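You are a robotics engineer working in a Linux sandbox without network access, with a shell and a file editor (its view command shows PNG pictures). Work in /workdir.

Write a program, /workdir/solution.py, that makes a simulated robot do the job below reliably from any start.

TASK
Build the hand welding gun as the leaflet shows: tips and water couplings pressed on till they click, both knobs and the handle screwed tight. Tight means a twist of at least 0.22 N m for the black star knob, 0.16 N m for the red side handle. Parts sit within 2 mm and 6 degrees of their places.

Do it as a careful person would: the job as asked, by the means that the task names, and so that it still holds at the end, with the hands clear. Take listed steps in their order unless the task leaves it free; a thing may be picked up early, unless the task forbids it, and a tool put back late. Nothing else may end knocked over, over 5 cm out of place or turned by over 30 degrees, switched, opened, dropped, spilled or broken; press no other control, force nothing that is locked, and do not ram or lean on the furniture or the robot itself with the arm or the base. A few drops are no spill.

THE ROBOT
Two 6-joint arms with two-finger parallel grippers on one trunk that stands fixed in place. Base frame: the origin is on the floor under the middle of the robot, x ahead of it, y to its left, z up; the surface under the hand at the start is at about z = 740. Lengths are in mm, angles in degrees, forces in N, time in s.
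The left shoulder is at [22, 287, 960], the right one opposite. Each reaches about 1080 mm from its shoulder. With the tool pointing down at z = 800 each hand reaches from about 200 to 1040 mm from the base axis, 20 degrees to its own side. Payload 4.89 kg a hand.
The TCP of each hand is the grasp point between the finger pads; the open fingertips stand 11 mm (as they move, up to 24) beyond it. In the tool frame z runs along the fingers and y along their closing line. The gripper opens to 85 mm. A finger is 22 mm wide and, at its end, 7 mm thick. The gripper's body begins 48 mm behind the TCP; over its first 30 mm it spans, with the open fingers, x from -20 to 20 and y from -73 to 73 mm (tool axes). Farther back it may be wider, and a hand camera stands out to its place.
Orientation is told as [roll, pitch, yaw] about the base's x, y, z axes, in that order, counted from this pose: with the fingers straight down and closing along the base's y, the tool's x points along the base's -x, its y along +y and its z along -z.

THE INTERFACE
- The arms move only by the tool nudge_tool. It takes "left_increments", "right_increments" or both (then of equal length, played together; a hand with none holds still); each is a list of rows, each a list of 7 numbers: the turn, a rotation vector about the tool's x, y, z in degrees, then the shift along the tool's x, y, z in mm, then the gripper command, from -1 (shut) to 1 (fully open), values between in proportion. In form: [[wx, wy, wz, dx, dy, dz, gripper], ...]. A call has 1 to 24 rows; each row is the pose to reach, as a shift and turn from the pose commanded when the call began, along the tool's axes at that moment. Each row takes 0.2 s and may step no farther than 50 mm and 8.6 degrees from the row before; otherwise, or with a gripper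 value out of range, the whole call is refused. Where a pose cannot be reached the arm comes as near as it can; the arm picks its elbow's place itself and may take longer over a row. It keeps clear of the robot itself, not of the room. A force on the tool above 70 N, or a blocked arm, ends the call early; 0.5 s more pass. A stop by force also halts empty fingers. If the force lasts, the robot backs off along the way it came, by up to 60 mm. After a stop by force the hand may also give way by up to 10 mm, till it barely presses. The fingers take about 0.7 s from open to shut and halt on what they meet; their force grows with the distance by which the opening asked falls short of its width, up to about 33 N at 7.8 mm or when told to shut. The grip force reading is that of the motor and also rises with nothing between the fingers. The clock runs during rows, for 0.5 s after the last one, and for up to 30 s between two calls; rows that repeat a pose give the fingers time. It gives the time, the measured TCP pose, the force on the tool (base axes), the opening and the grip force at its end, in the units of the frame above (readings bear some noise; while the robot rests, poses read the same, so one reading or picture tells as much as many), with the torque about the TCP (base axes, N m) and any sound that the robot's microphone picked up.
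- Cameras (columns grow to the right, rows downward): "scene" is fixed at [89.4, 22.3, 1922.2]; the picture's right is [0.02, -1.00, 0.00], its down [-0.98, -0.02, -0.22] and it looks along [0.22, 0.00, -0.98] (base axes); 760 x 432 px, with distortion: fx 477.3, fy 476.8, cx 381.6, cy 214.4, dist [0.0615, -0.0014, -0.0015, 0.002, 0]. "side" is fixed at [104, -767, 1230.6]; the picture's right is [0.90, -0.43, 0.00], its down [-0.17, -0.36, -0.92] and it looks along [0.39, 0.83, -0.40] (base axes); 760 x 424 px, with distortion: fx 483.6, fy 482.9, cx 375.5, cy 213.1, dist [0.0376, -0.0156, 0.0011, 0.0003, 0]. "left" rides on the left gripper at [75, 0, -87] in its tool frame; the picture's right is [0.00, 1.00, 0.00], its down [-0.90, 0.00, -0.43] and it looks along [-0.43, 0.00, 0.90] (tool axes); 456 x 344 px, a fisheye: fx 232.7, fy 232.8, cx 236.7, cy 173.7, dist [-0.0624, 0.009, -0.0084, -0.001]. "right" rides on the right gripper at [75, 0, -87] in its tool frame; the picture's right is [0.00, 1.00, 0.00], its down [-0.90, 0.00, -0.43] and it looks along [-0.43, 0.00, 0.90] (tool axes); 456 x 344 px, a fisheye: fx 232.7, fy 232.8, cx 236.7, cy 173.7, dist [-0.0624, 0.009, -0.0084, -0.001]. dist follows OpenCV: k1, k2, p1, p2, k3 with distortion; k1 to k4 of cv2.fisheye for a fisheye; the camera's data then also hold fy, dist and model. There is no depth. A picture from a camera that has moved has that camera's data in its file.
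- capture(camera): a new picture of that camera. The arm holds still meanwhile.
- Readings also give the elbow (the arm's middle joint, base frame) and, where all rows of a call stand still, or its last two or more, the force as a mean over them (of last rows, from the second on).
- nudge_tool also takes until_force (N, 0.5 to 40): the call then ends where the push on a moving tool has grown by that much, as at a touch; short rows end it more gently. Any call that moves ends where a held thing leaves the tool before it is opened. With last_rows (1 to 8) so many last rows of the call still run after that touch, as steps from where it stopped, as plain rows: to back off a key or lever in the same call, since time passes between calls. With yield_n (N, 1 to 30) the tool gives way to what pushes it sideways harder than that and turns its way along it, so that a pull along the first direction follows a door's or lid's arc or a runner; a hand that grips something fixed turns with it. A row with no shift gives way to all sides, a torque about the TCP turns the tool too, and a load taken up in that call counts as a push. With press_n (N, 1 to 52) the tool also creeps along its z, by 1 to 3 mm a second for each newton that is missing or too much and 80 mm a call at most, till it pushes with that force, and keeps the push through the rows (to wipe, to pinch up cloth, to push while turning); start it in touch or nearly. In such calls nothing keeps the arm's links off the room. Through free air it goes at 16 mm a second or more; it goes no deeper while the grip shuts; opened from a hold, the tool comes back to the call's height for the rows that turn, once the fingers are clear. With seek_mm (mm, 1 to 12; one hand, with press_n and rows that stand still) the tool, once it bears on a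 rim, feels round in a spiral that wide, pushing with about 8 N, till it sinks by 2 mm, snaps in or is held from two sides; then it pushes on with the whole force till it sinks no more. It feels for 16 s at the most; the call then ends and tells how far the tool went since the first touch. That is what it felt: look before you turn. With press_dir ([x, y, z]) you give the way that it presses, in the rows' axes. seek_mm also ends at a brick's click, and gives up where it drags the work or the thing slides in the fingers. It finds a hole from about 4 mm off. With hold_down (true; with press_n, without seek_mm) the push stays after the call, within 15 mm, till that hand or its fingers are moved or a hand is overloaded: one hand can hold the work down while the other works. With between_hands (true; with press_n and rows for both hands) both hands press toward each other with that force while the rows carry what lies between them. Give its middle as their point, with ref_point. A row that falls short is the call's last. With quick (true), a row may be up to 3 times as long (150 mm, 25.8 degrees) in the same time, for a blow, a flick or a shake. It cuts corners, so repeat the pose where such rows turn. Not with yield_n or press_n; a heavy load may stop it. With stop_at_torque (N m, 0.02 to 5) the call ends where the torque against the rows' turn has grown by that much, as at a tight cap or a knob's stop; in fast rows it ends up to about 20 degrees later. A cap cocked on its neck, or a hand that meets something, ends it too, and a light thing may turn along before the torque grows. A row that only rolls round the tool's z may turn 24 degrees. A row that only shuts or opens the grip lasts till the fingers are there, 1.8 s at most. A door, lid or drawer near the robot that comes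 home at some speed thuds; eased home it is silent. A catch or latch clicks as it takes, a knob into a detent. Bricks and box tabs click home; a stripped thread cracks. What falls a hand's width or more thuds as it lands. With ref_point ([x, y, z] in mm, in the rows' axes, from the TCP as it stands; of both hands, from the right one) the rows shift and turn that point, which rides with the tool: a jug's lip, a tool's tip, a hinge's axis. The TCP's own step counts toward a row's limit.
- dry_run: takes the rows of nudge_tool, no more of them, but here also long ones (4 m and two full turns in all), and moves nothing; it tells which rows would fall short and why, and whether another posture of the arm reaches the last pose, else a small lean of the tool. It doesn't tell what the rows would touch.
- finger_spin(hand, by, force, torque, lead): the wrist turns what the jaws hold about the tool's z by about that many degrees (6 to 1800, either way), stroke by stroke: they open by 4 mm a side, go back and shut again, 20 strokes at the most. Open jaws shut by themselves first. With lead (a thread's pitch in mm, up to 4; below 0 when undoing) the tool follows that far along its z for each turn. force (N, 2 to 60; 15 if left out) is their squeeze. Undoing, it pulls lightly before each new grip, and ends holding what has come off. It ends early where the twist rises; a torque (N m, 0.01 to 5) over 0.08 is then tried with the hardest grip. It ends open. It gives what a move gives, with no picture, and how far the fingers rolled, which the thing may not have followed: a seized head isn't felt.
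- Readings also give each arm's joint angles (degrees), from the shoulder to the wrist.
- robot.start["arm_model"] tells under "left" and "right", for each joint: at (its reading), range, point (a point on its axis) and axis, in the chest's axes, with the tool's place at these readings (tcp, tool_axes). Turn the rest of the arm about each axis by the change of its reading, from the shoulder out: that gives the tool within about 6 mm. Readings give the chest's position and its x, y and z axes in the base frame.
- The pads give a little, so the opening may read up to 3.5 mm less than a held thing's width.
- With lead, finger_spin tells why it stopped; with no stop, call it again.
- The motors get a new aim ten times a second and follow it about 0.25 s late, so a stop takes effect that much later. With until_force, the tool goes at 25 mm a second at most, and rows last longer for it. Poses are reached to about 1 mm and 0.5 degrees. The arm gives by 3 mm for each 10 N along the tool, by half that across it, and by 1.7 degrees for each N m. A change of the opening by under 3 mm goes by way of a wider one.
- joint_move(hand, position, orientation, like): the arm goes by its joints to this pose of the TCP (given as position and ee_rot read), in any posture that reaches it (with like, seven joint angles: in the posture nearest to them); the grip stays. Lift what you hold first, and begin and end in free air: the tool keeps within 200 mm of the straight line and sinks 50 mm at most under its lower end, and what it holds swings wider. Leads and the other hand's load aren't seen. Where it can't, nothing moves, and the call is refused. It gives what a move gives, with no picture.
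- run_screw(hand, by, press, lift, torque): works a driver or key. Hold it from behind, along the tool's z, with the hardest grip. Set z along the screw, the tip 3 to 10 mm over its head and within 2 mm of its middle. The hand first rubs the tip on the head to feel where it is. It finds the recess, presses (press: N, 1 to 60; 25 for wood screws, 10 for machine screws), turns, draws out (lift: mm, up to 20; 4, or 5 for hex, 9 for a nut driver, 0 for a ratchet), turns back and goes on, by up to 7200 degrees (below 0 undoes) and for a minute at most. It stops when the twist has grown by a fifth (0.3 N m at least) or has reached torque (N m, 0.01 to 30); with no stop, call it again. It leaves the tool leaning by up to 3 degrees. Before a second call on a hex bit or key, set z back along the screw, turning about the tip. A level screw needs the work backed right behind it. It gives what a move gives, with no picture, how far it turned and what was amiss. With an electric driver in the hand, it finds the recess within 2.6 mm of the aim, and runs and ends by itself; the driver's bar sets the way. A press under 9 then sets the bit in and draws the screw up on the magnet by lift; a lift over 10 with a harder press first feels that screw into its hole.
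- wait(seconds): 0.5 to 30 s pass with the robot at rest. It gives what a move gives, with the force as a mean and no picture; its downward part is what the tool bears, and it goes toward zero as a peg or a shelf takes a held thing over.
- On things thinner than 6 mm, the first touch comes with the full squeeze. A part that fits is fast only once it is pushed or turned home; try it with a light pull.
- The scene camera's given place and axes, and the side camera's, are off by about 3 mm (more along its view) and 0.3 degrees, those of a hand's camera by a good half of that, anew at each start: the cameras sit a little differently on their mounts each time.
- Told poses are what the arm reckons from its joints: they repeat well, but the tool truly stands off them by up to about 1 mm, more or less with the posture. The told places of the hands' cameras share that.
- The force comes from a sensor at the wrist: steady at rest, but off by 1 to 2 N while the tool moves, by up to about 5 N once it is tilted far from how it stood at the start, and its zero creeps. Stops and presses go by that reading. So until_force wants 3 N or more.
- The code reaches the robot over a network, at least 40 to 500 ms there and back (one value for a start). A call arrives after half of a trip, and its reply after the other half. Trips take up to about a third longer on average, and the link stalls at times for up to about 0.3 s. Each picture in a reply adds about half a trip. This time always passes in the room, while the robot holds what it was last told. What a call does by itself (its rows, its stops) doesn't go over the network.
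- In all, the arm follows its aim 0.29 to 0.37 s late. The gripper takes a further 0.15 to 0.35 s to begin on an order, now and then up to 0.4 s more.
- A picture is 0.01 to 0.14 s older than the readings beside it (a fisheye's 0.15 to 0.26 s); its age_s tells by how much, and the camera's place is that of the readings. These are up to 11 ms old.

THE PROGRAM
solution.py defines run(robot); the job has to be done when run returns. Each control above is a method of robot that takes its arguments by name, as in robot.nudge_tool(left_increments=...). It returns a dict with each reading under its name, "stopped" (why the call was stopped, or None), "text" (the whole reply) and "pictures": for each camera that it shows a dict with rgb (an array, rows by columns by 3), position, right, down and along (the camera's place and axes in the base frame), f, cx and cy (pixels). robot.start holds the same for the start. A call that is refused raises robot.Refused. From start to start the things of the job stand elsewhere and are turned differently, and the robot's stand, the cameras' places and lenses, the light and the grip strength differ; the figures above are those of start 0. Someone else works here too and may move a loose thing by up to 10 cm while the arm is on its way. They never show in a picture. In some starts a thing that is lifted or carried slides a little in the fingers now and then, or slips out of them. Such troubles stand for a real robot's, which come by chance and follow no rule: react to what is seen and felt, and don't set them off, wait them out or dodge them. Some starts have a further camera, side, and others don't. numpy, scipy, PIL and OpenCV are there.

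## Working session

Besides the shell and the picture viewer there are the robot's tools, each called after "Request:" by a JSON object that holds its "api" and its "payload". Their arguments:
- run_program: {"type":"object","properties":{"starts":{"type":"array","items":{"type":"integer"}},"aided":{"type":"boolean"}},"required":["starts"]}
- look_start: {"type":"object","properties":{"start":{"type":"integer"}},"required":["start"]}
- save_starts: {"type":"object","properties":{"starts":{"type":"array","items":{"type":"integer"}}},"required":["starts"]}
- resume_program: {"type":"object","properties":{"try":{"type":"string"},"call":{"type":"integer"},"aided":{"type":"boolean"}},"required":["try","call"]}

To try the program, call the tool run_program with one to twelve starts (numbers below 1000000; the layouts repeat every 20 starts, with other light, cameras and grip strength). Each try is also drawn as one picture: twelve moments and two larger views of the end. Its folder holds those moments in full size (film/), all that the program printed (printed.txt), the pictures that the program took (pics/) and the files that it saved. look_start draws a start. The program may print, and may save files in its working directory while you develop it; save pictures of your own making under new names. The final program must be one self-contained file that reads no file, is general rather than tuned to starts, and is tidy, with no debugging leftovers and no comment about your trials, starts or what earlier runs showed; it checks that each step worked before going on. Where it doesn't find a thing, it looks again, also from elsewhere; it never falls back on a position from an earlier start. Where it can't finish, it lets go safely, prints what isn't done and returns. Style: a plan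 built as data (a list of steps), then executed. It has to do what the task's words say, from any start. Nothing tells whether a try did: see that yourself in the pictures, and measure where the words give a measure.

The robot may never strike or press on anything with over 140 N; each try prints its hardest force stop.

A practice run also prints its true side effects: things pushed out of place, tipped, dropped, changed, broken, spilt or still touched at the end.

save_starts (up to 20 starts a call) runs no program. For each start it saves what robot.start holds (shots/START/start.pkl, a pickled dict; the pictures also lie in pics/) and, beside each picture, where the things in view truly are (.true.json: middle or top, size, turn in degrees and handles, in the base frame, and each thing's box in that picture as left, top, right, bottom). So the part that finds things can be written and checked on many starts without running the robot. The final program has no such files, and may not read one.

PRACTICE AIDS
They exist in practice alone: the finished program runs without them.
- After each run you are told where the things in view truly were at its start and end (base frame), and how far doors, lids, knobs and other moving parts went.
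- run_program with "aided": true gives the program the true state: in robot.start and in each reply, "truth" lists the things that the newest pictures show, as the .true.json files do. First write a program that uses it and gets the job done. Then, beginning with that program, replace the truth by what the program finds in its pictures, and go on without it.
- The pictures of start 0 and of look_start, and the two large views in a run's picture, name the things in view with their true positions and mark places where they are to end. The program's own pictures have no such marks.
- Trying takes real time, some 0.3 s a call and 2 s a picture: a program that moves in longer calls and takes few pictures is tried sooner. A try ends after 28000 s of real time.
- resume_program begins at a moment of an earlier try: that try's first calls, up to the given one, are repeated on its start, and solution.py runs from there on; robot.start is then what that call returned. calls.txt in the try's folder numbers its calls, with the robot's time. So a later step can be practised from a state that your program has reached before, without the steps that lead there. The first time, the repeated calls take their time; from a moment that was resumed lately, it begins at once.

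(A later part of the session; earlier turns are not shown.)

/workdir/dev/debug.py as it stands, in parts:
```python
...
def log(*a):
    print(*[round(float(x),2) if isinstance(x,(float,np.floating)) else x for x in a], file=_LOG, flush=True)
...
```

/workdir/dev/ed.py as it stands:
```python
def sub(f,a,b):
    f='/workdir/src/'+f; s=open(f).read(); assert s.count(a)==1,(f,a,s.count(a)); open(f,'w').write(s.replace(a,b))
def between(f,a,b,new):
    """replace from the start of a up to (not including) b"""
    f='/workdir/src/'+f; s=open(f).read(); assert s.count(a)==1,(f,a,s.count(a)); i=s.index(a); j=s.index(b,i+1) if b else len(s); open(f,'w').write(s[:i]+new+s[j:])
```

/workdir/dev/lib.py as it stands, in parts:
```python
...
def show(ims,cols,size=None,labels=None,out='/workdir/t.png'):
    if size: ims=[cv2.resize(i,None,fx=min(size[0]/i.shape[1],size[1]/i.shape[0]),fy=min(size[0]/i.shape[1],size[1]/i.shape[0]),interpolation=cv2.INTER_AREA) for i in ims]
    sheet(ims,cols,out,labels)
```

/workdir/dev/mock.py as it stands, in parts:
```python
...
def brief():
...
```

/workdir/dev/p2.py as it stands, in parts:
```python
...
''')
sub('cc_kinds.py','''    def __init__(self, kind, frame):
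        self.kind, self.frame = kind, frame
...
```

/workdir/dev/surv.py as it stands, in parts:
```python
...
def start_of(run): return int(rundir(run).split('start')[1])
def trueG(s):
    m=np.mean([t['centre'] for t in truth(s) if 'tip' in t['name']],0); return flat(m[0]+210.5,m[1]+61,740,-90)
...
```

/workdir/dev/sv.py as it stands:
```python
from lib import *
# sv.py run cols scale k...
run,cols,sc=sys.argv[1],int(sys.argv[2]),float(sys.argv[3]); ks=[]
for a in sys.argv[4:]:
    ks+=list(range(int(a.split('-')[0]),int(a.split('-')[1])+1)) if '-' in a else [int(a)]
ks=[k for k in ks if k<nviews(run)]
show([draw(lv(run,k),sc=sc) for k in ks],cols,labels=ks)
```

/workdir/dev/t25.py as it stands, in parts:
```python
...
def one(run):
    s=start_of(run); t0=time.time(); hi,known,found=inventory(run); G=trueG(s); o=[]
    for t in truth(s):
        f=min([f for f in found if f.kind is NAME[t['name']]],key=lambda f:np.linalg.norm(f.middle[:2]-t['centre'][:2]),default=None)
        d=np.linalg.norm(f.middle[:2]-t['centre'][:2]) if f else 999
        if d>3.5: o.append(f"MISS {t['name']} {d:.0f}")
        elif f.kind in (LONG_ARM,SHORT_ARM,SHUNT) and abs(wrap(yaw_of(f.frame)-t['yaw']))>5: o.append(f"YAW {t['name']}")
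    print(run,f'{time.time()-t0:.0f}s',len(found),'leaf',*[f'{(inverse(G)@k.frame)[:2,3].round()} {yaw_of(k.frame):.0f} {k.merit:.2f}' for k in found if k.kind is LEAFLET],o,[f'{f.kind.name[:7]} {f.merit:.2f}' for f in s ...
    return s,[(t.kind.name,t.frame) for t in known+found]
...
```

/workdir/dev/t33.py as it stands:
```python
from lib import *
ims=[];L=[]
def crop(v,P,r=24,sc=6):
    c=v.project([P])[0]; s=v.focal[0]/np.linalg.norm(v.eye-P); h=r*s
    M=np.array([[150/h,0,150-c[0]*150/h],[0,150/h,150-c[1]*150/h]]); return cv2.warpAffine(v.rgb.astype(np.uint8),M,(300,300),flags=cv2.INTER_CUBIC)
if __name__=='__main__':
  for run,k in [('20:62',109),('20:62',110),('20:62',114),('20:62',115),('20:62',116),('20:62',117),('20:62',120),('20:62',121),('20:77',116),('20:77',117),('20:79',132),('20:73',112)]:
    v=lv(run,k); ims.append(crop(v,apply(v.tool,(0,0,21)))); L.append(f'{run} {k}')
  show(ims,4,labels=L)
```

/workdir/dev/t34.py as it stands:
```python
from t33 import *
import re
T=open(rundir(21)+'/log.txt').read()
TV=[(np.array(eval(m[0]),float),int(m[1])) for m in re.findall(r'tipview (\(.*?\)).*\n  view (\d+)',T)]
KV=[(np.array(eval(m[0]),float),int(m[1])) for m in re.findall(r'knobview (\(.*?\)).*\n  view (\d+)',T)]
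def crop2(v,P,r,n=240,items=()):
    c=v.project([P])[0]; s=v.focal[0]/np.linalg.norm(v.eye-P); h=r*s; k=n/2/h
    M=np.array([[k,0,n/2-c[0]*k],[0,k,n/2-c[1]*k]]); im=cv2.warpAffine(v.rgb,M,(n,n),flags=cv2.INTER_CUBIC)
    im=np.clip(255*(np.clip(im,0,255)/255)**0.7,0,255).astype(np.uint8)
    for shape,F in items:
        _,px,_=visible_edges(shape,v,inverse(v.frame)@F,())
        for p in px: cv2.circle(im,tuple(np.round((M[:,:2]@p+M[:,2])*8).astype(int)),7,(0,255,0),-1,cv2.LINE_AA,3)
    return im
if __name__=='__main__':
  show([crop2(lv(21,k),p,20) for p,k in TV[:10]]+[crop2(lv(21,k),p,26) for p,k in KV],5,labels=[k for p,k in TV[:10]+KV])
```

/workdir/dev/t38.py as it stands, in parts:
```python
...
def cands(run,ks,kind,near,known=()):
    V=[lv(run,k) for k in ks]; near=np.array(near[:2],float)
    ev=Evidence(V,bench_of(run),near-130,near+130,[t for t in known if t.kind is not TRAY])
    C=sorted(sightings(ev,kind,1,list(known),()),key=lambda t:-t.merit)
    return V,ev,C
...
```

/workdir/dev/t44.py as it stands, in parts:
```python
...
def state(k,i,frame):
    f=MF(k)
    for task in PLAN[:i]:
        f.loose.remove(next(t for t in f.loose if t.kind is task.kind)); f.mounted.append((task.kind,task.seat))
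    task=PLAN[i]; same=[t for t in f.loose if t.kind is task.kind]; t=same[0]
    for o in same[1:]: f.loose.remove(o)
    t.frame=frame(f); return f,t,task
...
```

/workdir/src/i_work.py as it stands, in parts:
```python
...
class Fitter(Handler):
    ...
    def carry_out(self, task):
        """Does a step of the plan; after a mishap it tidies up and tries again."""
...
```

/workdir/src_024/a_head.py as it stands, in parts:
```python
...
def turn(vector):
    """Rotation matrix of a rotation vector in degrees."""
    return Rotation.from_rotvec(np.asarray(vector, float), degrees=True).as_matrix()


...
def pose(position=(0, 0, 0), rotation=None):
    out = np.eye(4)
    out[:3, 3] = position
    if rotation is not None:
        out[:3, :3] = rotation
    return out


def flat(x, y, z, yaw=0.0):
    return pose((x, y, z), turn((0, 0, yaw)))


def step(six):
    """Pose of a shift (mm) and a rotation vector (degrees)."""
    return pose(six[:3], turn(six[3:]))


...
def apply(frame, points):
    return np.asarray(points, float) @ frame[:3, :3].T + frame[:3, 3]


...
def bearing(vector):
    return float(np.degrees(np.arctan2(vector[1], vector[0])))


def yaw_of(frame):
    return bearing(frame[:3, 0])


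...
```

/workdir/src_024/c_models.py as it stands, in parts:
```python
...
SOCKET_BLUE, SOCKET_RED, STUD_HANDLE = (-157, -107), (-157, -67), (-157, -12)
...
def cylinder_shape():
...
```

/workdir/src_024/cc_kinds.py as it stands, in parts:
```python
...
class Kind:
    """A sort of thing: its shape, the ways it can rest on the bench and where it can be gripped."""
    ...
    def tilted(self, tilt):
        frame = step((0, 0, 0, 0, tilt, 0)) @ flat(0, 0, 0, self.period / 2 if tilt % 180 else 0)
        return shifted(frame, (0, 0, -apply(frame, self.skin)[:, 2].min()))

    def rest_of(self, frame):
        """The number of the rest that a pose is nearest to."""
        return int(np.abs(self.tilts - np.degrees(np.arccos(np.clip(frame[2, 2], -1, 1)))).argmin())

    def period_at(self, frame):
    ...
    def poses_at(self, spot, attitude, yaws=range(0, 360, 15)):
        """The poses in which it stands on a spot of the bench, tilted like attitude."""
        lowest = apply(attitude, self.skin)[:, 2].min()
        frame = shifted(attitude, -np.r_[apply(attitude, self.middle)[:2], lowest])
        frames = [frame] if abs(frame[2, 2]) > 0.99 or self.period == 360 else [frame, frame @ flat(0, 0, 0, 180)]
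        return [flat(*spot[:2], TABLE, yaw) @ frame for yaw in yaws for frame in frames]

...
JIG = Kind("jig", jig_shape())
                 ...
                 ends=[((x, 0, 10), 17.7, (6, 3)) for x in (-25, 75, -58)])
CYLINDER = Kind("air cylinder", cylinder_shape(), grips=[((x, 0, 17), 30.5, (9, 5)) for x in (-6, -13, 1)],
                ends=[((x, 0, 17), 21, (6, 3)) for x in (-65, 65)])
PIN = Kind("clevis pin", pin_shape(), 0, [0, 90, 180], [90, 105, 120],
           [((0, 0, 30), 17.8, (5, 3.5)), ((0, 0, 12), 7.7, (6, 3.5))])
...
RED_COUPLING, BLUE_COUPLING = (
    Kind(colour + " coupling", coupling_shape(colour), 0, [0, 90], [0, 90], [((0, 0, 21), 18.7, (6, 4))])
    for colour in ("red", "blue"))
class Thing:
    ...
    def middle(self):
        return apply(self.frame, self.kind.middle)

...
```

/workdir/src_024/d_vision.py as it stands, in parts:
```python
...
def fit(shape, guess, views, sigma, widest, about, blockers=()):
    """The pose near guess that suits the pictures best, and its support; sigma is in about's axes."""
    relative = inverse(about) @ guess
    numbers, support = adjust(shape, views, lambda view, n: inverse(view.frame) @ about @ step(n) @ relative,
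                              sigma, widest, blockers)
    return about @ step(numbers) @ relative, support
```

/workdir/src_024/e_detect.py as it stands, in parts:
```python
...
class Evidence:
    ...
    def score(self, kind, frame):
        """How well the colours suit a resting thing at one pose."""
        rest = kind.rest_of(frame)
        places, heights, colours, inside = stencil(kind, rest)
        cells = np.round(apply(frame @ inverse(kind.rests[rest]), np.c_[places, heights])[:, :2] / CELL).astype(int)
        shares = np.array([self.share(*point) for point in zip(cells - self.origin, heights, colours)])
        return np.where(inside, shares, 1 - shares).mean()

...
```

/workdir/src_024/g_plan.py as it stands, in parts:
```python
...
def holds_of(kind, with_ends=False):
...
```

```bash
cd /workdir/dev; W=520 python3 rr.py 25
```

```text
##### 025_start112
[clevis pin] wL0/0 c(0,z1.0,m0.22) H DROP F v62(390,-9,z0.0,m0.21) wL0/0 c(2,z1.0,m0.28) H
[clevis pin] detour 20.39 False; wL20/60 c(1,z0.0,m0.19) H
[tip on the] wR3/0 c(1,z0.0,m0.23) H DROP !v174:tip is nowhere to be seen; wL4/0 c(2,z0.0,m0.21) H
[tip on the] !v236:tip is nowhere to be seen; !v293:tip is nowhere to be seen; !v347:tip is nowhere to be seen;

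##### 025_start113
[bush on th] wL2/0 c(1,z1.0,m0.37) H DROP F v35(342,-50,z-0.4,m0.22) detour 28.97 True; wL12/36 c(0,z-0.4,m0.15) H c(1,z1.0,m0.36) wL2/0 c(0,z1.0,m0.26) H
[shunt on i] wL1/0 c(1,z1.0,m0.33) H DROP F v76(714,521,z1.0,m0.39) wL1/0 c(0,z1.0,m0.33) H
[spacer on ] wL1/0 c(0,z1.0,m0.41) H DROP F v107(411,-26,z1.0,m0.35) wL0/0 c(0,z1.0,m0.44) H
[knob on th] wL0/0 c(1,z1.0,m0.29) H DROP F v150(268,-36,z0.6,m0.13) wR0/0 c(2,z1.0,m0.33) H
[side handl] wL1/0 c(0,z1.0,m0.28) H DROP F v176(662,248,z-0.1,m0.26) detour inf False; wL1/3 c(0,z-0.1,m0.29) H c(1,z-0.1,m0.28) detour inf True; wL18/33 c(1,z-0.1,m0.34) H c(1,z1.0,m0.20) wL0/0 c(0,z1.0,m0.25) H

##### 025_start114
[collar on ] wL0/0 c(1,z1.0,m0.47) H DROP F v69(265,19,z1.0,m0.41) wL0/0 c(0,z1.0,m0.34) H
[collar on ] wL0/0 c(0,z1.0,m0.25) H DROP F v80(214,55,z1.0,m0.35) wL0/0 c(0,z1.0,m0.42) H
[knob on th] wL0/0 c(1,z1.0,m0.28) H DROP !v176:knob is nowhere to be seen; !v239:knob is nowhere to be seen; !v302:knob is nowhere to be seen;

##### 025_start115
[spacer on ] wL0/0 c(1,z1.0,m0.41) H DROP F v86(840,114,z1.0,m0.36) wL0/0 c(0,z1.0,m0.45) H
[side plate] wL4/15 c(0,z1.0,m0.49) H DROP F v107(746,-220,z1.0,m0.45) wL6/15 c(1,z1.0,m0.49) H
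[knob on th] wL0/0 c(1,z1.0,m0.33) H !v120:knob has turned in fingers; c(7,z1.0,m0.28) wL0/0 c(0,z1.0,m0.36) H DROP F v128(667,-201,z-1.0,m0.25) detour inf False; wR23/60 c(1,z-1.0,m0.31) H c(6,z0.0,m0.18) detour inf True; wR14/45 c(1,z0.0,m0.28) H c(1,z1.0,m0.20) wL1/0 c(1,z1.0,m0.34) H
[side handl] wL4/0 c(1,z1.0,m0.24) !v154:no way to take hold; detour inf True; wL3/15 c(0,z1.0,m0.25) H DROP F v160(1002,694,z-0.1,m0.27) detour inf False; wL15/42 c(0,z-0.1,m0.15) H c(3,z-0.1,m0.12) detour inf True; wL14/33 c(0,z-0.1,m0.37) H c(1,z1.0,m0.18) wL0/0 c(1,z1.0,m0.24) H
[red coupli] detour 24.31 False; OOR !v175:no way to take hold; detour inf True; wL0/0 c(1,z0.0,m0.31) H c(1,z0.0,m0.29) detour 18.3 False; wL18/45 c(0,z0.0,m0.30) H
[blue coupl] wL0/0 c(1,z1.0,m0.26) H DROP F v191(758,58,z0.0,m0.20) detour inf True; wL5/0 c(1,z0.0,m0.23) H c(10,z0.0,m0.18) detour 19.44 False; wL19/30 c(0,z0.0,m0.30) H

##### 025_start116
[bush on th] wL2/0 c(1,z1.0,m0.36) H !v31:bush has left fingers; F v34(489,-271,z1.0,m0.29) wL2/0 c(0,z1.0,m0.23) H
[long arm o] uncovering star knob; wL0/0 c(1,z1.0,m0.29) H c(2,z1.0,m0.32) wL1/0 c(1,z1.0,m0.35) H
[air cylind] OOR wR9/0 !v54:hand did not get to its place; OOR wR9/15 c(2,z1.0,m0.24) OOR H DROP !v113:air cylinder is nowhere to be seen; !v167:air cylinder is nowhere to be seen; !v220:air cylinder is nowhere to be seen;

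##### 025_start117
[bush on th] wL2/0 c(0,z1.0,m0.39) H DROP F v35(426,142,z1.0,m0.30) wL2/0 c(0,z1.0,m0.35) H
[spacer on ] wL0/0 c(0,z1.0,m0.44) H DROP F v91(398,7,z1.0,m0.27) wL1/0 c(1,z1.0,m0.37) H
[knob on th] wL0/0 c(0,z1.0,m0.35) H DROP F v117(309,-167,z0.0,m0.20) detour inf True; wR15/30 c(3,z0.0,m0.15) OOR !v118:no way to take hold; detour inf True; wR14/15 c(0,z0.0,m0.19) H c(4,z1.0,m0.28) wL1/0 c(3,z1.0,m0.35) H
[side handl] detour inf True; wL3/15 c(0,z1.0,m0.31) H DROP F v143(292,405,z1.0,m0.24) detour inf True; OOR wL4/15 c(2,z1.0,m0.33) H c(1,z1.0,m0.31) wL0/0 c(0,z1.0,m0.29) H

##### 025_start118
[bush on th] wL2/0 c(2,z1.0,m0.38) H DROP F v34(430,-130,z1.0,m0.34) wL2/0 c(1,z1.0,m0.24) H
[short arm ] wL1/0 c(0,z1.0,m0.44) H !v50:short arm does not go down to its seat; c(0,z1.0,m0.43) wL0/0 c(0,z1.0,m0.45) H !v55:short arm has left fingers; F v58(333,584,z1.0,m0.38) wL1/0 c(0,z1.0,m0.43) H
[air cylind] wL1/0 c(1,z1.0,m0.26) H DROP F v68(509,522,z1.0,m0.28) wL1/0 c() wL1/0 c(1,z1.0,m0.29) H
[spacer on ] wL0/0 c(2,z1.0,m0.43) H DROP F v113(328,-42,z0.0,m0.23) wL0/0 c(3,z1.0,m0.42) H
[spacer on ] detour inf True; wL4/0 c(1,z0.0,m0.27) H !v121:nylon spacer has turned in fingers; c(5,z0.0,m0.30) detour 14.28 False; wL14/30 c(1,z0.0,m0.18) H
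[knob on th] wL0/0 c(1,z1.0,m0.34) H DROP F v144(368,21,z0.6,m0.19) detour inf True; wL9/20 c(0,z0.6,m0.23) H !v147:stopped in row 8 (left hand): held thing l; F v150(312,72,z1.0,m0.29) wL0/0 c(1,z1.0,m0.35) H

##### 025_start119
[bush on th] wL2/0 c(0,z1.0,m0.43) H DROP !v83:bush is nowhere to be seen; !v131:bush is nowhere to be seen; !v179:bush is nowhere to be seen;

##### 025_start120
[bush on th] wL2/0 c(2,z1.0,m0.37) H DROP F v35(280,33,z1.0,m0.31) wL2/0 c(0,z1.0,m0.34) H
[clevis pin] wL0/0 c(2,z1.0,m0.15) H DROP F v65(618,233,z0.0,m0.18) wL2/0 c(2,z1.0,m0.21) H
[clevis pin] detour 22.96 False; wL23/30 c(0,z0.0,m0.16) H
[knob on th] wL0/0 c(1,z1.0,m0.34) H DROP F v116(270,-198,z0.0,m0.19) wR0/0 c(1,z1.0,m0.29) H
[knob on th] detour inf True; OOR wR14/60 c(0,z0.0,m0.22) H c(1,z1.0,m0.19) wR0/0 c(0,z1.0,m0.32) H
[tip on the] wR3/0 c(0,z0.0,m0.17) H DROP F v142(314,142,z0.0,m0.30) wR3/0 c(0,z0.0,m0.29) H
[red coupli] wL0/0 c(0,z1.0,m0.26) H DROP F v158(569,334,z0.0,m0.27) detour 16.11 False; wL16/60 c(0,z0.0,m0.30) H

##### 025_start121
[long arm o] uncovering star knob; wL3/0 c(1,z1.0,m0.25) H DROP F v40(574,87,z1.0,m0.24) OOR wL4/15 c(1,z1.0,m0.38) H
[clevis pin] wL0/0 c(1,z1.0,m0.17) H DROP F v66(365,414,z0.0,m0.18) detour 24.0 False; OOR wR33/30 c(2,z0.0,m0.14) H
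[collar on ] wL0/0 c(1,z1.0,m0.45) H DROP F v82(703,178,z1.0,m0.34) wL0/0 c(2,z1.0,m0.34) H
[side plate] wL0/0 c(2,z1.0,m0.53) H DROP F v113(474,-78,z1.0,m0.44) wL1/0 c(0,z1.0,m0.52) H
[knob on th] wL0/0 c(0,z1.0,m0.34) H DROP F v124(376,76,z0.0,m0.17) wR3/0 c(1,z1.0,m0.28) H
[knob on th] detour inf True; wR14/60 c(1,z0.0,m0.21) H c(3,z1.0,m0.19) wR0/0 c(0,z1.0,m0.27) H

##### 025_start122
[bush on th] wL2/0 c(2,z1.0,m0.34) H DROP !v32:stopped in row 8 (left hand): held thing l; F v35(416,-215,z-0.4,m0.21) detour 28.57 True; wL12/51 c(0,z-0.4,m0.32) H c(1,z1.0,m0.25) wL2/0 c(0,z1.0,m0.25) H
[air cylind] detour inf False; dragging [27.5 47.63 0; wL3/0 c(0,z1.0,m0.23) c(0,z1.0,m0.23) wL1/0 c(0,z1.0,m0.23) H !v60:stopped in row 5 (left hand): held thing l; F v63(574,385,z1.0,m0.28) wL1/0 c(0,z1.0,m0.25) H DROP !v123:air cylinder is nowhere to be seen; !v177:air cylinder is nowhere to be seen; !v231:air cylinder is nowhere to be seen;

##### 025_start123
[air cylind] wL2/0 c(1,z1.0,m0.31) H DROP F v50(626,412,z1.0,m0.29) wL2/0 c(93,z1.0,m0.24) wL2/0 c(0,z1.0,m0.29) H
[clevis pin] wL0/0 c(3,z1.0,m0.21) H DROP F v65(635,-34,z0.0,m0.14) OOR wL5/15 c(7,z-1.0,m0.23) H
[clevis pin] detour inf True; wL7/0 c(1,z0.0,m0.10) H c(3,z0.0,m0.11) detour 22.43 False; wR22/60 c(3,z0.0,m0.13) H
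[collar on ] wL5/15 c(0,z1.0,m0.39) H DROP F v99(468,54,z1.0,m0.32) wR0/0 c(0,z1.0,m0.32) H
[side plate] wL0/0 c(2,z1.0,m0.47) H DROP F v125(495,-90,z1.0,m0.41) wL0/0 c(0,z1.0,m0.53) H
[knob on th] wL0/0 c(3,z1.0,m0.34) H DROP F v141(342,-221,z-1.0,m0.20) detour inf False; wL22/60 c(0,z-1.0,m0.31) H c(6,z0.0,m0.16) detour inf True; OOR wR14/60 c(3,z0.0,m0.23) H c(2,z1.0,m0.20) wR0/0 c(1,z1.0,m0.29) H
```

```bash
cd /workdir/dev; python3 sv.py 25:122 3 1.0 66 67 68 69; cp ../t.png ../t2.png; python3 sv.py 25:116 3 1.0 57 58 59; python3 - <<'E'
from PIL import Image
a,b=Image.open('/workdir/t2.png'),Image.open('/workdir/t.png')
c=Image.new('RGB',(max(a.width,b.width),a.height+b.height)); c.paste(a,(0,0)); c.paste(b,(0,a.height)); c.save('/workdir/t.png')
E
grep -A12 'DROPPING air' ../runs/025_start122/log.txt | cut -c1-200; grep -B12 -A3 'does not go down' ../runs/025_start118/log.txt | cut -c1-250
```

```text
DROPPING air cylinder 13.62 76.78
  #223 t=501.6 l p=[567.8 384.  816.5] r=[-9.0, 10.1, 3.4] F=[-0.6  0.9 -2. ] T=[-0.13 -0.06  0.06] w=30.8 g=34.7
  #224 t=503.0 l p=[567.8 384.  816.5] r=[-9.0, 10.1, 3.4] F=[-0.7  0.9  0. ] T=[-0.14 -0.07  0.05] w=42.8 g=0.1
TROUBLE dropped on purpose
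  #225 t=504.2 l p=[567.8 384.  816.4] r=[-9.0, 10.1, 3.4] F=[-0.7  0.6  0.1] T=[-0.1  -0.07  0.05] w=36.4 g=0.2
  #226 t=505.4 l p=[567.8 384.  816.4] r=[-9.0, 10.1, 3.4] F=[-0.7  0.5 -0.2] T=[-0.1  -0.06  0.04] w=36.4 g=0.0
  #227 t=513.0 l p=[567.8 384.2 910. ] r=[0.2, 0.1, -145.2] F=[-0.1 -0.2 -0.1] T=[ 0.04 -0.02  0.01] w=85.2 g=0.0
  #228 t=513.9 l p=[567.8 384.2 909.9] r=[0.2, 0.1, -145.2] F=[ 0.  -0.1 -0.1] T=[ 0.03 -0.01  0.  ] w=85.2 g=0.0
  view 67
  #230 t=519.0 l p=[568.1 384.3 909.9] r=[0.0, 0.0, -35.2] F=[-0.2 -0.3 -0.1] T=[ 0.05 -0.04  0.  ] w=85.2 g=0.1
  view 68
  #232 t=524.1 l p=[568.2 384.4 910.1] r=[0.2, -0.1, 74.9] F=[-0.8  0.4  0.2] T=[-0.03 -0.13 -0.01] w=85.2 g=0.0
  view 69
sought [ 0.42  0.68 43.68]
  #162 t=397.8 l p=[384.9 179.9 878.2] r=[0.1, 0.1, 90.4] F=[ 0.   0.5 -4.3] T=[-0.05  0.    0.02] w=17.9 g=25.2
  view 50
gauge [ 0.19  0.41  0.    0.   -0.    0.16] 0.67 [-0.34  0.41  0.75 -0.   -3.8   0.09] 0.79
jig [-0.2   0.07  0.  ] 0.71
  #164 t=399.7 l p=[385.  180.2 876.9] r=[0.1, 0.1, 90.4] F=[ 0.   0.8 -4.2] T=[-0.06  0.01  0.02] w=17.9 g=25.1
  #165 t=401.9 l p=[385.2 180.7 857.9] r=[0.1, 0.1, 90.4] F=[-0.3  1.2 -4.1] T=[-0.13 -0.05  0.02] w=17.9 g=25.6 stopped in row 6 (left hand): the force on the tool changed by as much as was asked; the commanded pose now lies on the row's line, as fa
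landed [ 0.11  0.89 48.48]
  #166 t=408.7 l p=[385.7 180.9 853. ] r=[-0.2, -0.5, 91.1] F=[-0.5  0.6 -3.9] T=[-0.12 -0.01 -0.09] w=17.9 g=24.3 the left tool went since the first touch: [0.3, -0.1, -0.1] stopped in row 4 (left hand): it sank and bears again, or is held from two 
sought [ 0.61  1.09 43.58]
  #167 t=414.8 l p=[384.8 180.6 852.7] r=[-0.3, -0.8, 89.9] F=[ 0.2  0.7 -3.6] T=[-0.08  0.05  0.  ] w=17.9 g=24.9 the left tool went since the first touch: [-0.6, -0.1, 0.0] stopped in row 4 (left hand): it sank and bears again, or is held from two 
sought [-0.29  0.79 43.28]
TROUBLE the short arm does not go down to its seat
  #168 t=416.8 l p=[384.8 181.1 896. ] r=[-0.3, -0.8, 89.9] F=[ 0.   0.9 -5.1] T=[-0.11 -0.01  0.  ] w=17.9 g=25.1
  #169 t=422.2 l p=[334.  583.9 793.8] r=[-0.4, -0.6, 60.1] F=[-0.7  1.  -4.4] T=[-0.13 -0.11  0.02] w=17.9 g=24.8
  view 51
```

View /workdir/t.png

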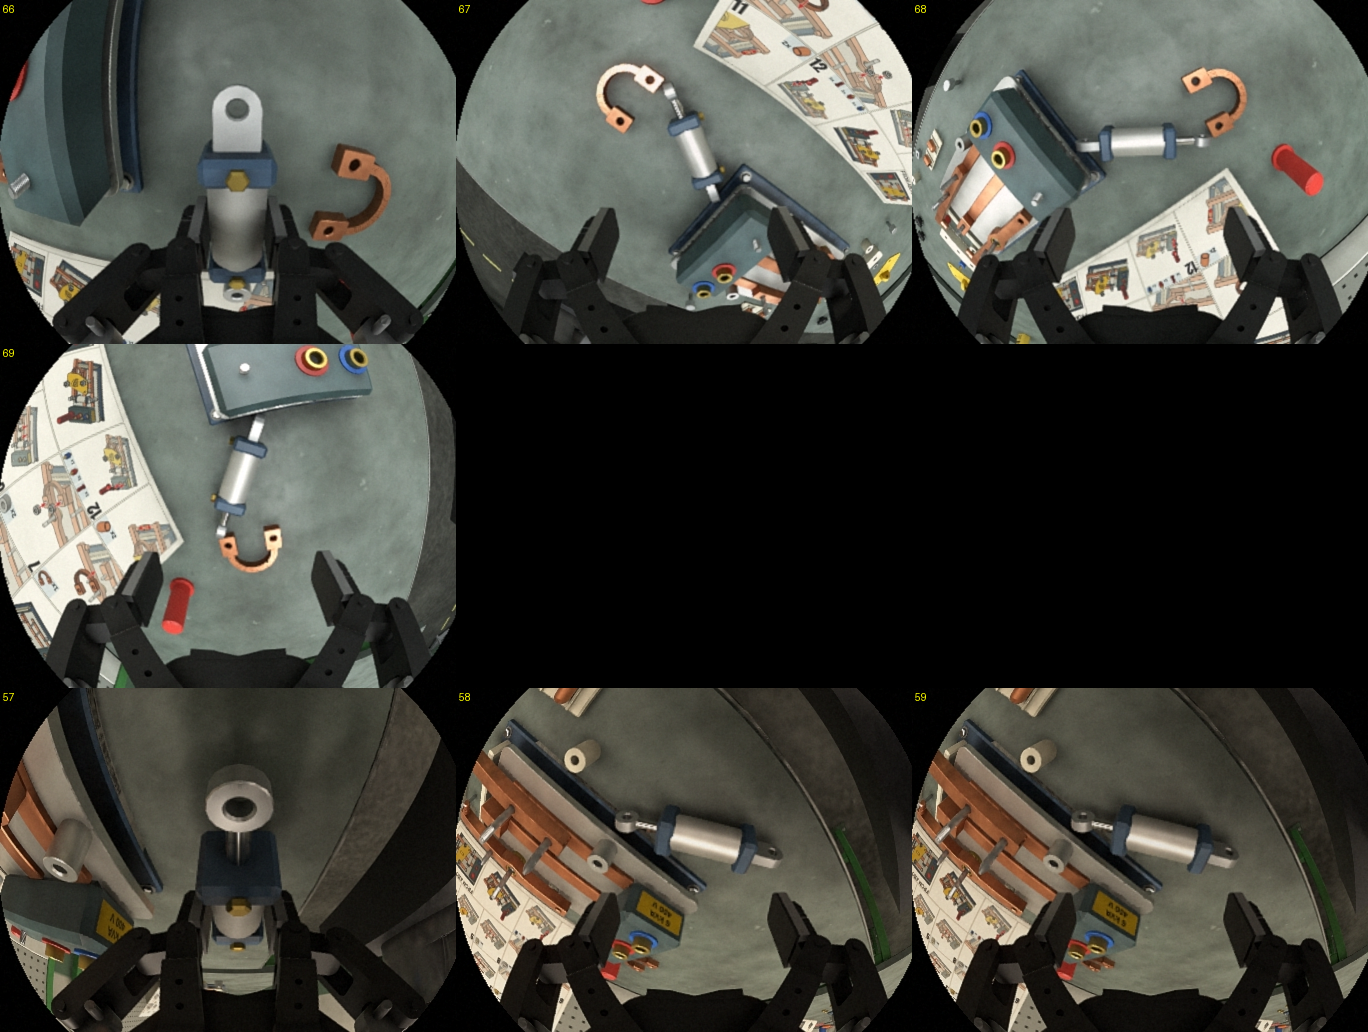

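```bash
cd /workdir/dev; python3 - <<'E'
from ed import *
sub('cc_kinds.py','''        frame = step((0, 0, 0, 0, tilt, 0)) @ flat(0, 0, 0, self.period / 2 if tilt % 180 else 0)
        return''','''        """Its pose on the bench when tipped over by an angle; a long part tips about its length."""
        about = (tilt, 0, 0) if self.period == 360 else (0, tilt, 0)
        frame = pose(rotation=turn(about)) @ flat(0, 0, 0, self.period % 360 / 2 if tilt % 180 else 0)
        return''')
sub('cc_kinds.py','''        return int(np.abs(self.tilts - np.degrees(np.arccos(np.clip(frame[2, 2], -1, 1)))).argmin())
''','''        sideways = frame[2, 1] if self.period == 360 else np.hypot(*frame[2, :2])
        return int(np.abs(self.tilts - bearing((frame[2, 2], sideways))).argmin())
''')
sub('cc_kinds.py','''CYLINDER = Kind("air cylinder", cylinder_shape(), grips=[((x, 0, 17), 30.5, (9, 5)) for x in (-6, -13, 1)],
                ends=[((x, 0, 17), 21, (6, 3)) for x in (-65, 65)])
''','''CYLINDER = Kind("air cylinder", cylinder_shape(), 360, [0, 90, -90], [0, 25, -25, 35, -35, 90, -90],
                [((x, 0, 17), 30.5, (9, 5)) for x in (-6, -13, 1)]
                + [((-6, 0, 17), 30.5, (7, 4), (roll, 0, 0)) for roll in (60, -60, 90, -90)],
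                [((x, 0, 17), 21, (6, 3)) for x in (-65, 65)])
''')
E
cat t44.py | head -50; cat surv.py
```

```text
from t29 import *
def state(k,i,frame):
    f=MF(k)
    for task in PLAN[:i]:
        f.loose.remove(next(t for t in f.loose if t.kind is task.kind)); f.mounted.append((task.kind,task.seat))
    task=PLAN[i]; same=[t for t in f.loose if t.kind is task.kind]; t=same[0]
    for o in same[1:]: f.loose.remove(o)
    t.frame=frame(f); return f,t,task
if __name__=='__main__':
  f,t,task=state(36,16,lambda f: TIP.poses_at(np.array([313.8,187.3,740]),TIP.rests[0],[bearing((-.4,-.91))])[0])
  print(t.middle,t.frame[:3,2],[ (o.kind.name,o.middle) for o in f.fixed], f.jig.frame[:3,3])
  pl=f.planner(f.things(t))
  print('lift',pl.way(t), pl.roofs.overlap(t))
  w=pl.way(t,holds=holds_of(TIP,True),lifting=False); print('drag',w and (w.cost,w.arm.side,w.hold.width))
  walls = Ground([o for o in f.things(t) if not o.is_mounted()])
  for distance, yaw in itertools.product((30, 55, 80), range(0, 360, 30)):
    shift = turn(yaw * UP) @ (distance, 0, 0)
    swept = apply(t.frame, TIP.skin) + np.linspace(0.2, 1, 8)[:, None, None] * shift
    h=walls.headroom(swept.reshape(-1, 3), 3)
    if h>-1: print(distance,yaw,h,cost_of(pl.way(Thing(TIP, shifted(t.frame, shift)), limit=DETOUR)), cost_of(pl.way(t,[shifted(t.frame, shift)], -shift / 2, holds=holds_of(TIP, True), lifting=False)))
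from lib import *
import re
SURV=['8:20','8:21']+[f'9:{s}' for s in (22,23,24,25,26,27,28,31,35,36,38,39)]+[f'17:{s}' for s in (40,41,44,45,46,47,48,49,50,55)]
def start_of(run): return int(rundir(run).split('start')[1])
def trueG(s):
    m=np.mean([t['centre'] for t in truth(s) if 'tip' in t['name']],0); return flat(m[0]+210.5,m[1]+61,740,-90)
def survey_views(run):
    txt=open(rundir(run)+'/log.txt').read()
    n=len(re.findall(r'^  view',txt.split('\n==')[0],re.M))
    V=[lv(run,k) for k in range(n)]
    for v in V: v.remount(np.eye(4))
    return [v for v in V if v.tool[2,3]>1000],[v for v in V if v.tool[2,3]<=1000]
def calibrated(run):
    hi,lo=survey_views(run); G=trueG(start_of(run))
    for side in ('left','right'):
        vs=[v for v in lo if v.side==side]
        if len(vs)<3: continue
        n,sup=adjust(JIG.shape,vs,lambda v,n: inverse(v.told@step(n[:6]))@G@step(n[6:]),(2,2,2,.2,.2,.2,5,5,1,0,0,3),8)
        if sup>0.5:
          for v in hi+lo:
            if v.side==side: v.remount(step(n[:6]))
    return hi,lo
def benches(hi): return {side:bench_colour([v for v in hi if v.side==side]) for side in ('left','right')}
```

```bash
cd /workdir/dev; cat > t60.py <<'E'
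from t38 import *
def jig_of(run):
    s=start_of(run); return trueG(s%20)
ims=[];L=[]
for run,ks,near in [('25:122',[67,68,69],(567,378)),('25:122',[67],(567,378)),('25:116',[58,59,60],(308,357)),('25:122',[61,62,63],(574,385)),('25:122',[64],(574,385)),('25:118',[66,67,68],(509,522)),('25:118',[69],(509,522))]:
    G=jig_of(run); t0=time.time()
    V,ev,C=cands(run,ks,CYLINDER,near,[Thing(JIG,G)])
    print(run,ks,f'{time.time()-t0:.1f}s',' | '.join(f'r{CYLINDER.rest_of(t.frame)} {t.middle[:2].round()} {yaw_of(t.frame):.0f} s{ev.score(CYLINDER,t.frame):.2f} m{t.merit:.2f}' for t in C[:4]))
    ims.append(crop2(V[0],C[0].middle,90,items=[(CYLINDER.shape,C[0].frame)])); L.append(f'{ks[0]}')
show(ims,4,size=(400,400),labels=L)
E
python3 t60.py; cat > t61.py <<'E'
from t44 import *
def case(a):
    k,xy,rest,yaw=a; t0=time.time()
    f,t,task=state(k,3,lambda f: CYLINDER.poses_at(np.array([*xy,740.]),CYLINDER.rests[rest],[yaw])[0])
    try: f.carry_out(task); r='OK'
    except Exception as e: r='FAIL '+repr(e)
    print(a,r,f'{time.time()-t0:.0f}s',brief(),flush=True)
if __name__=='__main__':
    t0=time.time(); print(len(holds_of(CYLINDER)),time.time()-t0)
    import multiprocessing as mp
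    with mp.Pool(2) as p: p.map(case,[(22,(567,378),1,-130),(22,(567,378),2,-130),(36,(308,357),1,-172),(36,(308,357),2,-172),(38,(509,522),1,33),(40,(460,681),2,-79)],1)
E
timeout 500 python3 t61.py
```

```text
25:122 [67, 68, 69] 0.8s r1 [567. 379.] 57 s0.82 m0.17 | r2 [561. 370.] -123 s0.80 m0.13 | r2 [564. 383.] 56 s0.82 m0.13 | r1 [558. 370.] -125 s0.78 m0.09
25:122 [67] 0.5s r2 [559. 367.] -123 s0.71 m0.12 | r1 [570. 383.] 57 s0.72 m0.12 | r1 [557. 374.] -123 s0.75 m0.10 | r2 [566. 386.] 57 s0.68 m0.08
25:116 [58, 59, 60] 0.9s r2 [309. 358.] -55 s0.79 m0.17 | r1 [305. 355.] -55 s0.81 m0.13 | r2 [300. 363.] 124 s0.77 m0.08 | r1 [306. 363.] 124 s0.69 m0.07
25:122 [61, 62, 63] 0.8s r0 [574. 385.] 4 s0.80 m0.28 | r2 [572. 387.] 7 s0.75 m0.09 | r1 [573. 383.] 1 s0.75 m0.07 | r0 [562. 386.] -171 s0.69 m0.07
25:122 [64] 0.3s r0 [574. 385.] 4 s0.77 m0.21 | r0 [564. 384.] -176 s0.69 m0.09 | r1 [563. 387.] -176 s0.71 m0.08 | r2 [565. 387.] -178 s0.61 m0.04
25:118 [66, 67, 68] 0.7s r0 [509. 522.] 135 s0.72 m0.17 | r1 [508. 525.] 137 s0.70 m0.07 | r2 [517. 517.] -44 s0.68 m0.06 | r1 [518. 513.] -47 s0.66 m0.05
25:118 [69] 0.2s r1 [548. 617.] 133 s0.53 m0.03 | r1 [661. 544.] 10 s0.59 m0.03 | r0 [544. 606.] 145 s0.64 m0.00 | r2 [542. 603.] 148 s0.61 m0.00
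2204 5.396138668060303
(22, (567, 378), 1, -130) OK 23s detour inf True; air cylin:l18/l0
(22, (567, 378), 2, -130) OK 28s detour inf True; air cylin:l18/l0; OOR; OOR; OOR; OOR; OOR; OOR; air cylin:l12/l30
(36, (308, 357), 1, -172) OK 14s detour inf True; air cylin:l20/l0
(38, (509, 522), 1, 33) OK 13s detour inf True; air cylin:l17/l0
(36, (308, 357), 2, -172) FAIL Trouble('the air cylinder cannot be gripped where it lies') 34s detour inf True; OOR; TROUBLE no way to take hold; detour inf True; OOR; TROUBLE no way to take hold; detour inf False; TROUBLE the air cylinder cannot be gripped where it lies
(40, (460, 681), 2, -79) OK 19s detour inf True; air cylin:l18/l0
```

View /workdir/t.png

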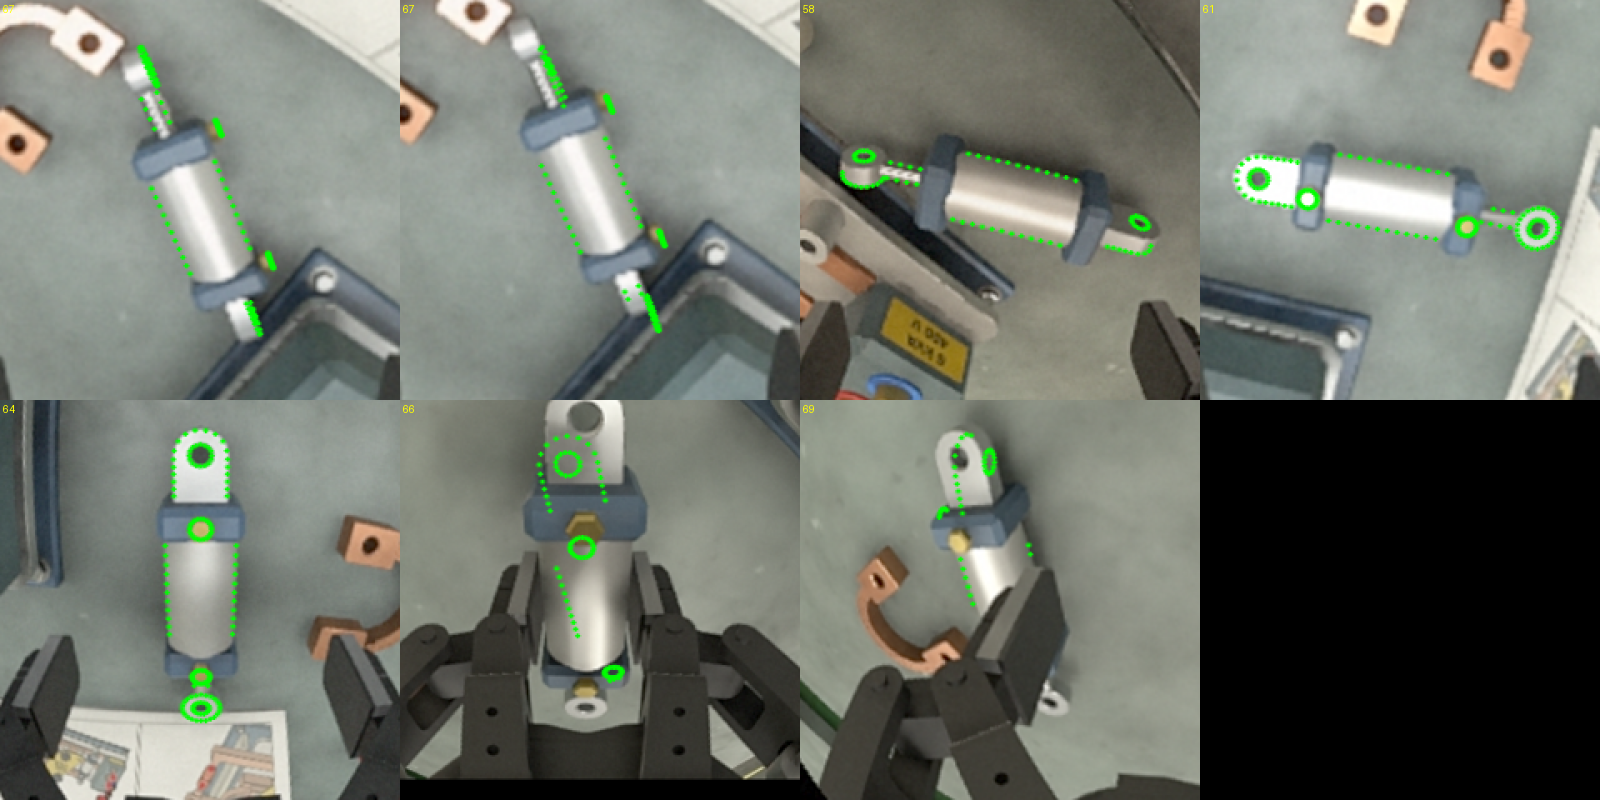

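```bash
cd /workdir/dev; python3 - <<'E'
from ed import *
sub('cc_kinds.py','[0, 25, -25, 35, -35, 90, -90]','[0, 25, -25, 90, -90]')
sub('cc_kinds.py','for roll in (60, -60, 90, -90)','for roll in (70, -70, 90, -90)')
E
sed -i 's/    print(a,r,/    print(a,r,[l for l in LOG if l.startswith("way")],/' t61.py; timeout 500 python3 t61.py
```

```text
2124 5.292493581771851
(22, (567, 378), 1, -130) OK ['way air cylinder left 13.5 3.0 2.2 8.3 20.0 46.5', 'way air cylinder left 2.1 0.0 1.0 1.1 0.0 46.5'] 16s detour inf True; air cylin:l14/l20
(22, (567, 378), 2, -130) OK ['way air cylinder left 13.3 2.5 2.2 8.5 20.0 46.5', 'way air cylinder left 5.4 3.2 1.2 1.1 0.0 46.5'] 17s detour inf True; air cylin:l13/l20; OOR; OOR; air cylin:l5/l0
(36, (308, 357), 1, -172) OK ['way air cylinder left 18.4 3.4 3.0 12.0 24.8 46.5', 'way air cylinder left 1.9 0.0 0.8 1.1 0.0 46.5'] 10s detour inf True; air cylin:l18/l25
(36, (308, 357), 2, -172) OK ['way air cylinder left 13.2 2.5 2.2 8.5 20.0 46.5', 'way air cylinder left 2.0 0.0 1.0 1.1 0.0 46.5'] 9s detour inf True; air cylin:l13/l20
(38, (509, 522), 1, 33) OK ['way air cylinder left 13.5 3.0 2.2 8.3 20.0 46.5', 'way air cylinder left 0.9 0.0 0.1 0.8 0.0 46.5'] 10s detour inf True; air cylin:l14/l20
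(40, (460, 681), 2, -79) OK ['way air cylinder left 13.2 2.5 2.3 8.4 20.0 46.5', 'way air cylinder left 2.1 0.0 1.0 1.1 0.0 46.5'] 11s detour inf True; air cylin:l13/l20
```

```bash
cd /workdir/runs; python3 - <<'E'
import glob,re,collections,numpy as np
D=collections.defaultdict(list)
for d in sorted(glob.glob('02[0245]_*')):
    name=None
    for l in open(d+'/log.txt'):
        if l.startswith('=='): name=l[3:].strip()
        if l.startswith('placed'):
            n=[float(x) for x in re.findall(r'-?\d+\.?\d*(?:e-?\d+)?',l)]
            D[name].append((n[-1],np.hypot(n[0],n[1]),d))
for k,v in D.items():
    s=sorted(v); e=sorted(v,key=lambda x:-x[1])
    print(f'{k[:36]:36} n={len(v)} support min',[x[0] for x in s[:4]],'med',s[len(s)//2][0],'| off max',[round(float(x[1]),1) for x in e[:4]],e[0][2])
E
python3 -c "import pyflakes" ; python3 -c "import pycodestyle"; python3 --version
```

```text
bush on the pivot                    n=46 support min [0.43, 0.48, 0.49, 0.54] med 0.64 | off max [0.9, 0.9, 0.7, 0.7] 022_start86
long arm on the bush                 n=46 support min [0.64, 0.65, 0.66, 0.66] med 0.72 | off max [1.1, 1.1, 1.0, 1.0] 025_start118
short arm on its two studs           n=46 support min [0.65, 0.65, 0.67, 0.67] med 0.72 | off max [1.2, 0.9, 0.8, 0.8] 024_start100
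air cylinder between post and long a n=44 support min [0.53, 0.54, 0.57, 0.57] med 0.63 | off max [1.9, 1.9, 1.4, 1.3] 025_start114
clevis pin through the rear lug      n=44 support min [0.38, 0.38, 0.39, 0.39] med 0.49 | off max [1.6, 1.5, 1.4, 1.3] 024_start101
clevis pin through the rod's eye     n=43 support min [0.35, 0.43, 0.43, 0.44] med 0.56 | off max [1.8, 1.7, 1.6, 1.3] 025_start123
shunt on its two studs               n=43 support min [0.61, 0.61, 0.63, 0.64] med 0.75 | off max [1.2, 0.9, 0.9, 0.8] 024_start110
collar on the long arm's stud        n=43 support min [0.67, 0.76, 0.76, 0.76] med 0.8 | off max [1.3, 1.0, 0.9, 0.9] 024_start110
collar on the bus bar's stud         n=43 support min [0.57, 0.58, 0.58, 0.59] med 0.68 | off max [0.8, 0.8, 0.7, 0.6] 025_start121
spacer on the pivot                  n=43 support min [0.59, 0.61, 0.66, 0.71] med 0.77 | off max [0.9, 0.8, 0.7, 0.7] 024_start109
spacer on the plain stud             n=43 support min [0.5, 0.56, 0.57, 0.57] med 0.69 | off max [0.9, 0.8, 0.8, 0.8] 024_start107
spacer on the threaded stud          n=43 support min [0.55, 0.61, 0.61, 0.62] med 0.69 | off max [0.9, 0.9, 0.8, 0.8] 022_start84
side plate on the spacers            n=43 support min [0.73, 0.76, 0.77, 0.78] med 0.83 | off max [0.8, 0.7, 0.6, 0.6] 020_start74
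knob on the pivot                    n=43 support min [0.54, 0.55, 0.55, 0.59] med 0.65 | off max [0.7, 0.7, 0.5, 0.5] 020_start79
knob on the threaded stud            n=41 support min [0.49, 0.49, 0.49, 0.53] med 0.62 | off max [0.8, 0.8, 0.8, 0.7] 020_start77
tip on the long arm                  n=41 support min [0.44, 0.45, 0.47, 0.48] med 0.58 | off max [1.4, 1.4, 1.3, 1.3] 022_start90
tip on the short arm                 n=38 support min [0.41, 0.46, 0.47, 0.49] med 0.58 | off max [2.0, 1.8, 1.6, 1.5] 020_start71
side handle                          n=36 support min [0.47, 0.47, 0.5, 0.52] med 0.64 | off max [1.5, 1.1, 1.1, 1.1] 024_start103
red coupling                         n=37 support min [0.42, 0.42, 0.42, 0.44] med 0.54 | off max [4.2, 2.0, 1.8, 1.6] 025_start120
blue coupling                        n=35 support min [0.41, 0.46, 0.48, 0.49] med 0.6 | off max [3.4, 2.8, 2.5, 2.3] 025_start115
Python 3.13.15Traceback (most recent call last):
  File "<string>", line 1, in <module>
    import pyflakes
ModuleNotFoundError: No module named 'pyflakes'
Traceback (most recent call last):
  File "<string>", line 1, in <module>
    import pycodestyle
ModuleNotFoundError: No module named 'pycodestyle'
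```

```bash
cd /workdir/runs; for a in 025_start120:red 025_start115:blue; do d=${a%%:*}; c=${a##*:}; sed -n "/^== $c coupling/,/^== [^$(echo $c|cut -c1)]/p" $d/log.txt | grep -E -B14 -A6 '^placed' | grep -vE '^  #' | head -24| cut -c1-160; echo; done; ls 025_start120/views | tail -1;  ls 025_start115/views | tail -1
```

```text
gauge [ 0.14 -0.89  0.   -0.    0.    0.15] 0.53 [ 0.3  -1.18  0.45  0.   -0.   -0.84] 0.56
  view 162
gauge [-0.14  0.94  0.    0.   -0.    0.05] 0.68 [ 0.11  0.95 -0.12 -0.   -0.    0.1 ] 0.68
jig [-0.03  0.29  0.  ] 0.63
landed [-0.01 -0.42  5.47]
pressed 12 [-0.01 -0.12  1.27] True
  view 163
placed [3.59 2.11 0.  ] -0.0 0.58
  view 164
  view 165
  view 166
placed [1.3  0.86 0.  ] -0.0 0.42
== blue coupling

gauge [ 1.15  0.16  0.   -0.   -0.    0.  ] 0.64 [ 0.19  0.14 -0.31  0.    0.    0.  ] 0.64
jig [-1.46  0.54  0.  ] 0.54
landed [ 0.94 -0.39 11.08]
sought [ 3.74 -0.59  2.68]
pressed 12 [ 3.54 -0.79  0.18] False
pressed 17 [ 3.34 -0.49 -1.22] True
  view 204
placed [3.42 0.11 0.  ] 0.0 0.61

171.pkl
204.pkl
```

```bash
cd /workdir/dev; cat t34.py | head -20; cat > t62.py <<'E'
from t38 import *
ims=[];L=[]
for run,ks,sock,kind in [('25:120',[163,164,165,166,171],SOCKET_RED,RED_COUPLING),('25:115',[204],SOCKET_BLUE,BLUE_COUPLING)]:
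    G=trueG(start_of(run)%20)
    for k in ks:
        v=lv(run,k); J,s=fit(JIG.shape,G,[v],(2,2,1,0,0,.3),4,pose(apply(G,(*sock,82))))
        seat=J@flat(*sock,81.5)
        F,s2=fit(kind.shape,seat,[v],(2,2,2,0,0,0),6,pose(seat[:3,3]))
        print(run,k,J[:3,3]-G[:3,3],round(s,2),F[:3,3]-seat[:3,3],round(s2,2))
        ims.append(crop2(v,seat[:3,3]+(0,0,20),45,items=[(kind.shape,seat)])); L.append(f'{k}')
show(ims,3,size=(480,480),labels=L)
E
python3 t62.py
```

```text
from t33 import *
import re
T=open(rundir(21)+'/log.txt').read()
TV=[(np.array(eval(m[0]),float),int(m[1])) for m in re.findall(r'tipview (\(.*?\)).*\n  view (\d+)',T)]
KV=[(np.array(eval(m[0]),float),int(m[1])) for m in re.findall(r'knobview (\(.*?\)).*\n  view (\d+)',T)]
def crop2(v,P,r,n=240,items=()):
    c=v.project([P])[0]; s=v.focal[0]/np.linalg.norm(v.eye-P); h=r*s; k=n/2/h
    M=np.array([[k,0,n/2-c[0]*k],[0,k,n/2-c[1]*k]]); im=cv2.warpAffine(v.rgb,M,(n,n),flags=cv2.INTER_CUBIC)
    im=np.clip(255*(np.clip(im,0,255)/255)**0.7,0,255).astype(np.uint8)
    for shape,F in items:
        _,px,_=visible_edges(shape,v,inverse(v.frame)@F,())
        for p in px: cv2.circle(im,tuple(np.round((M[:,:2]@p+M[:,2])*8).astype(int)),7,(0,255,0),-1,cv2.LINE_AA,3)
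    return im
if __name__=='__main__':
  show([crop2(lv(21,k),p,20) for p,k in TV[:10]]+[crop2(lv(21,k),p,26) for p,k in KV],5,labels=[k for p,k in TV[:10]+KV])
25:120 163 [0.4  1.13 0.28] 0.36 [0.88 0.27 2.3 ] 0.55
25:120 164 [0.3  1.43 0.88] 0.42 [1.43 0.2  0.53] 0.56
25:120 165 [ 0.08  0.73 -0.12] 0.38 [0.81 0.86 3.08] 0.46
25:120 166 [0.42 1.12 0.4 ] 0.46 [1.4  0.78 1.7 ] 0.56
25:120 171 [0.32 0.98 0.62] 0.35 [1.54 0.92 1.05] 0.73
25:115 204 [-1.34 -0.48  0.44] 0.25 [ 0.89 -0.23  1.3 ] 0.64
```

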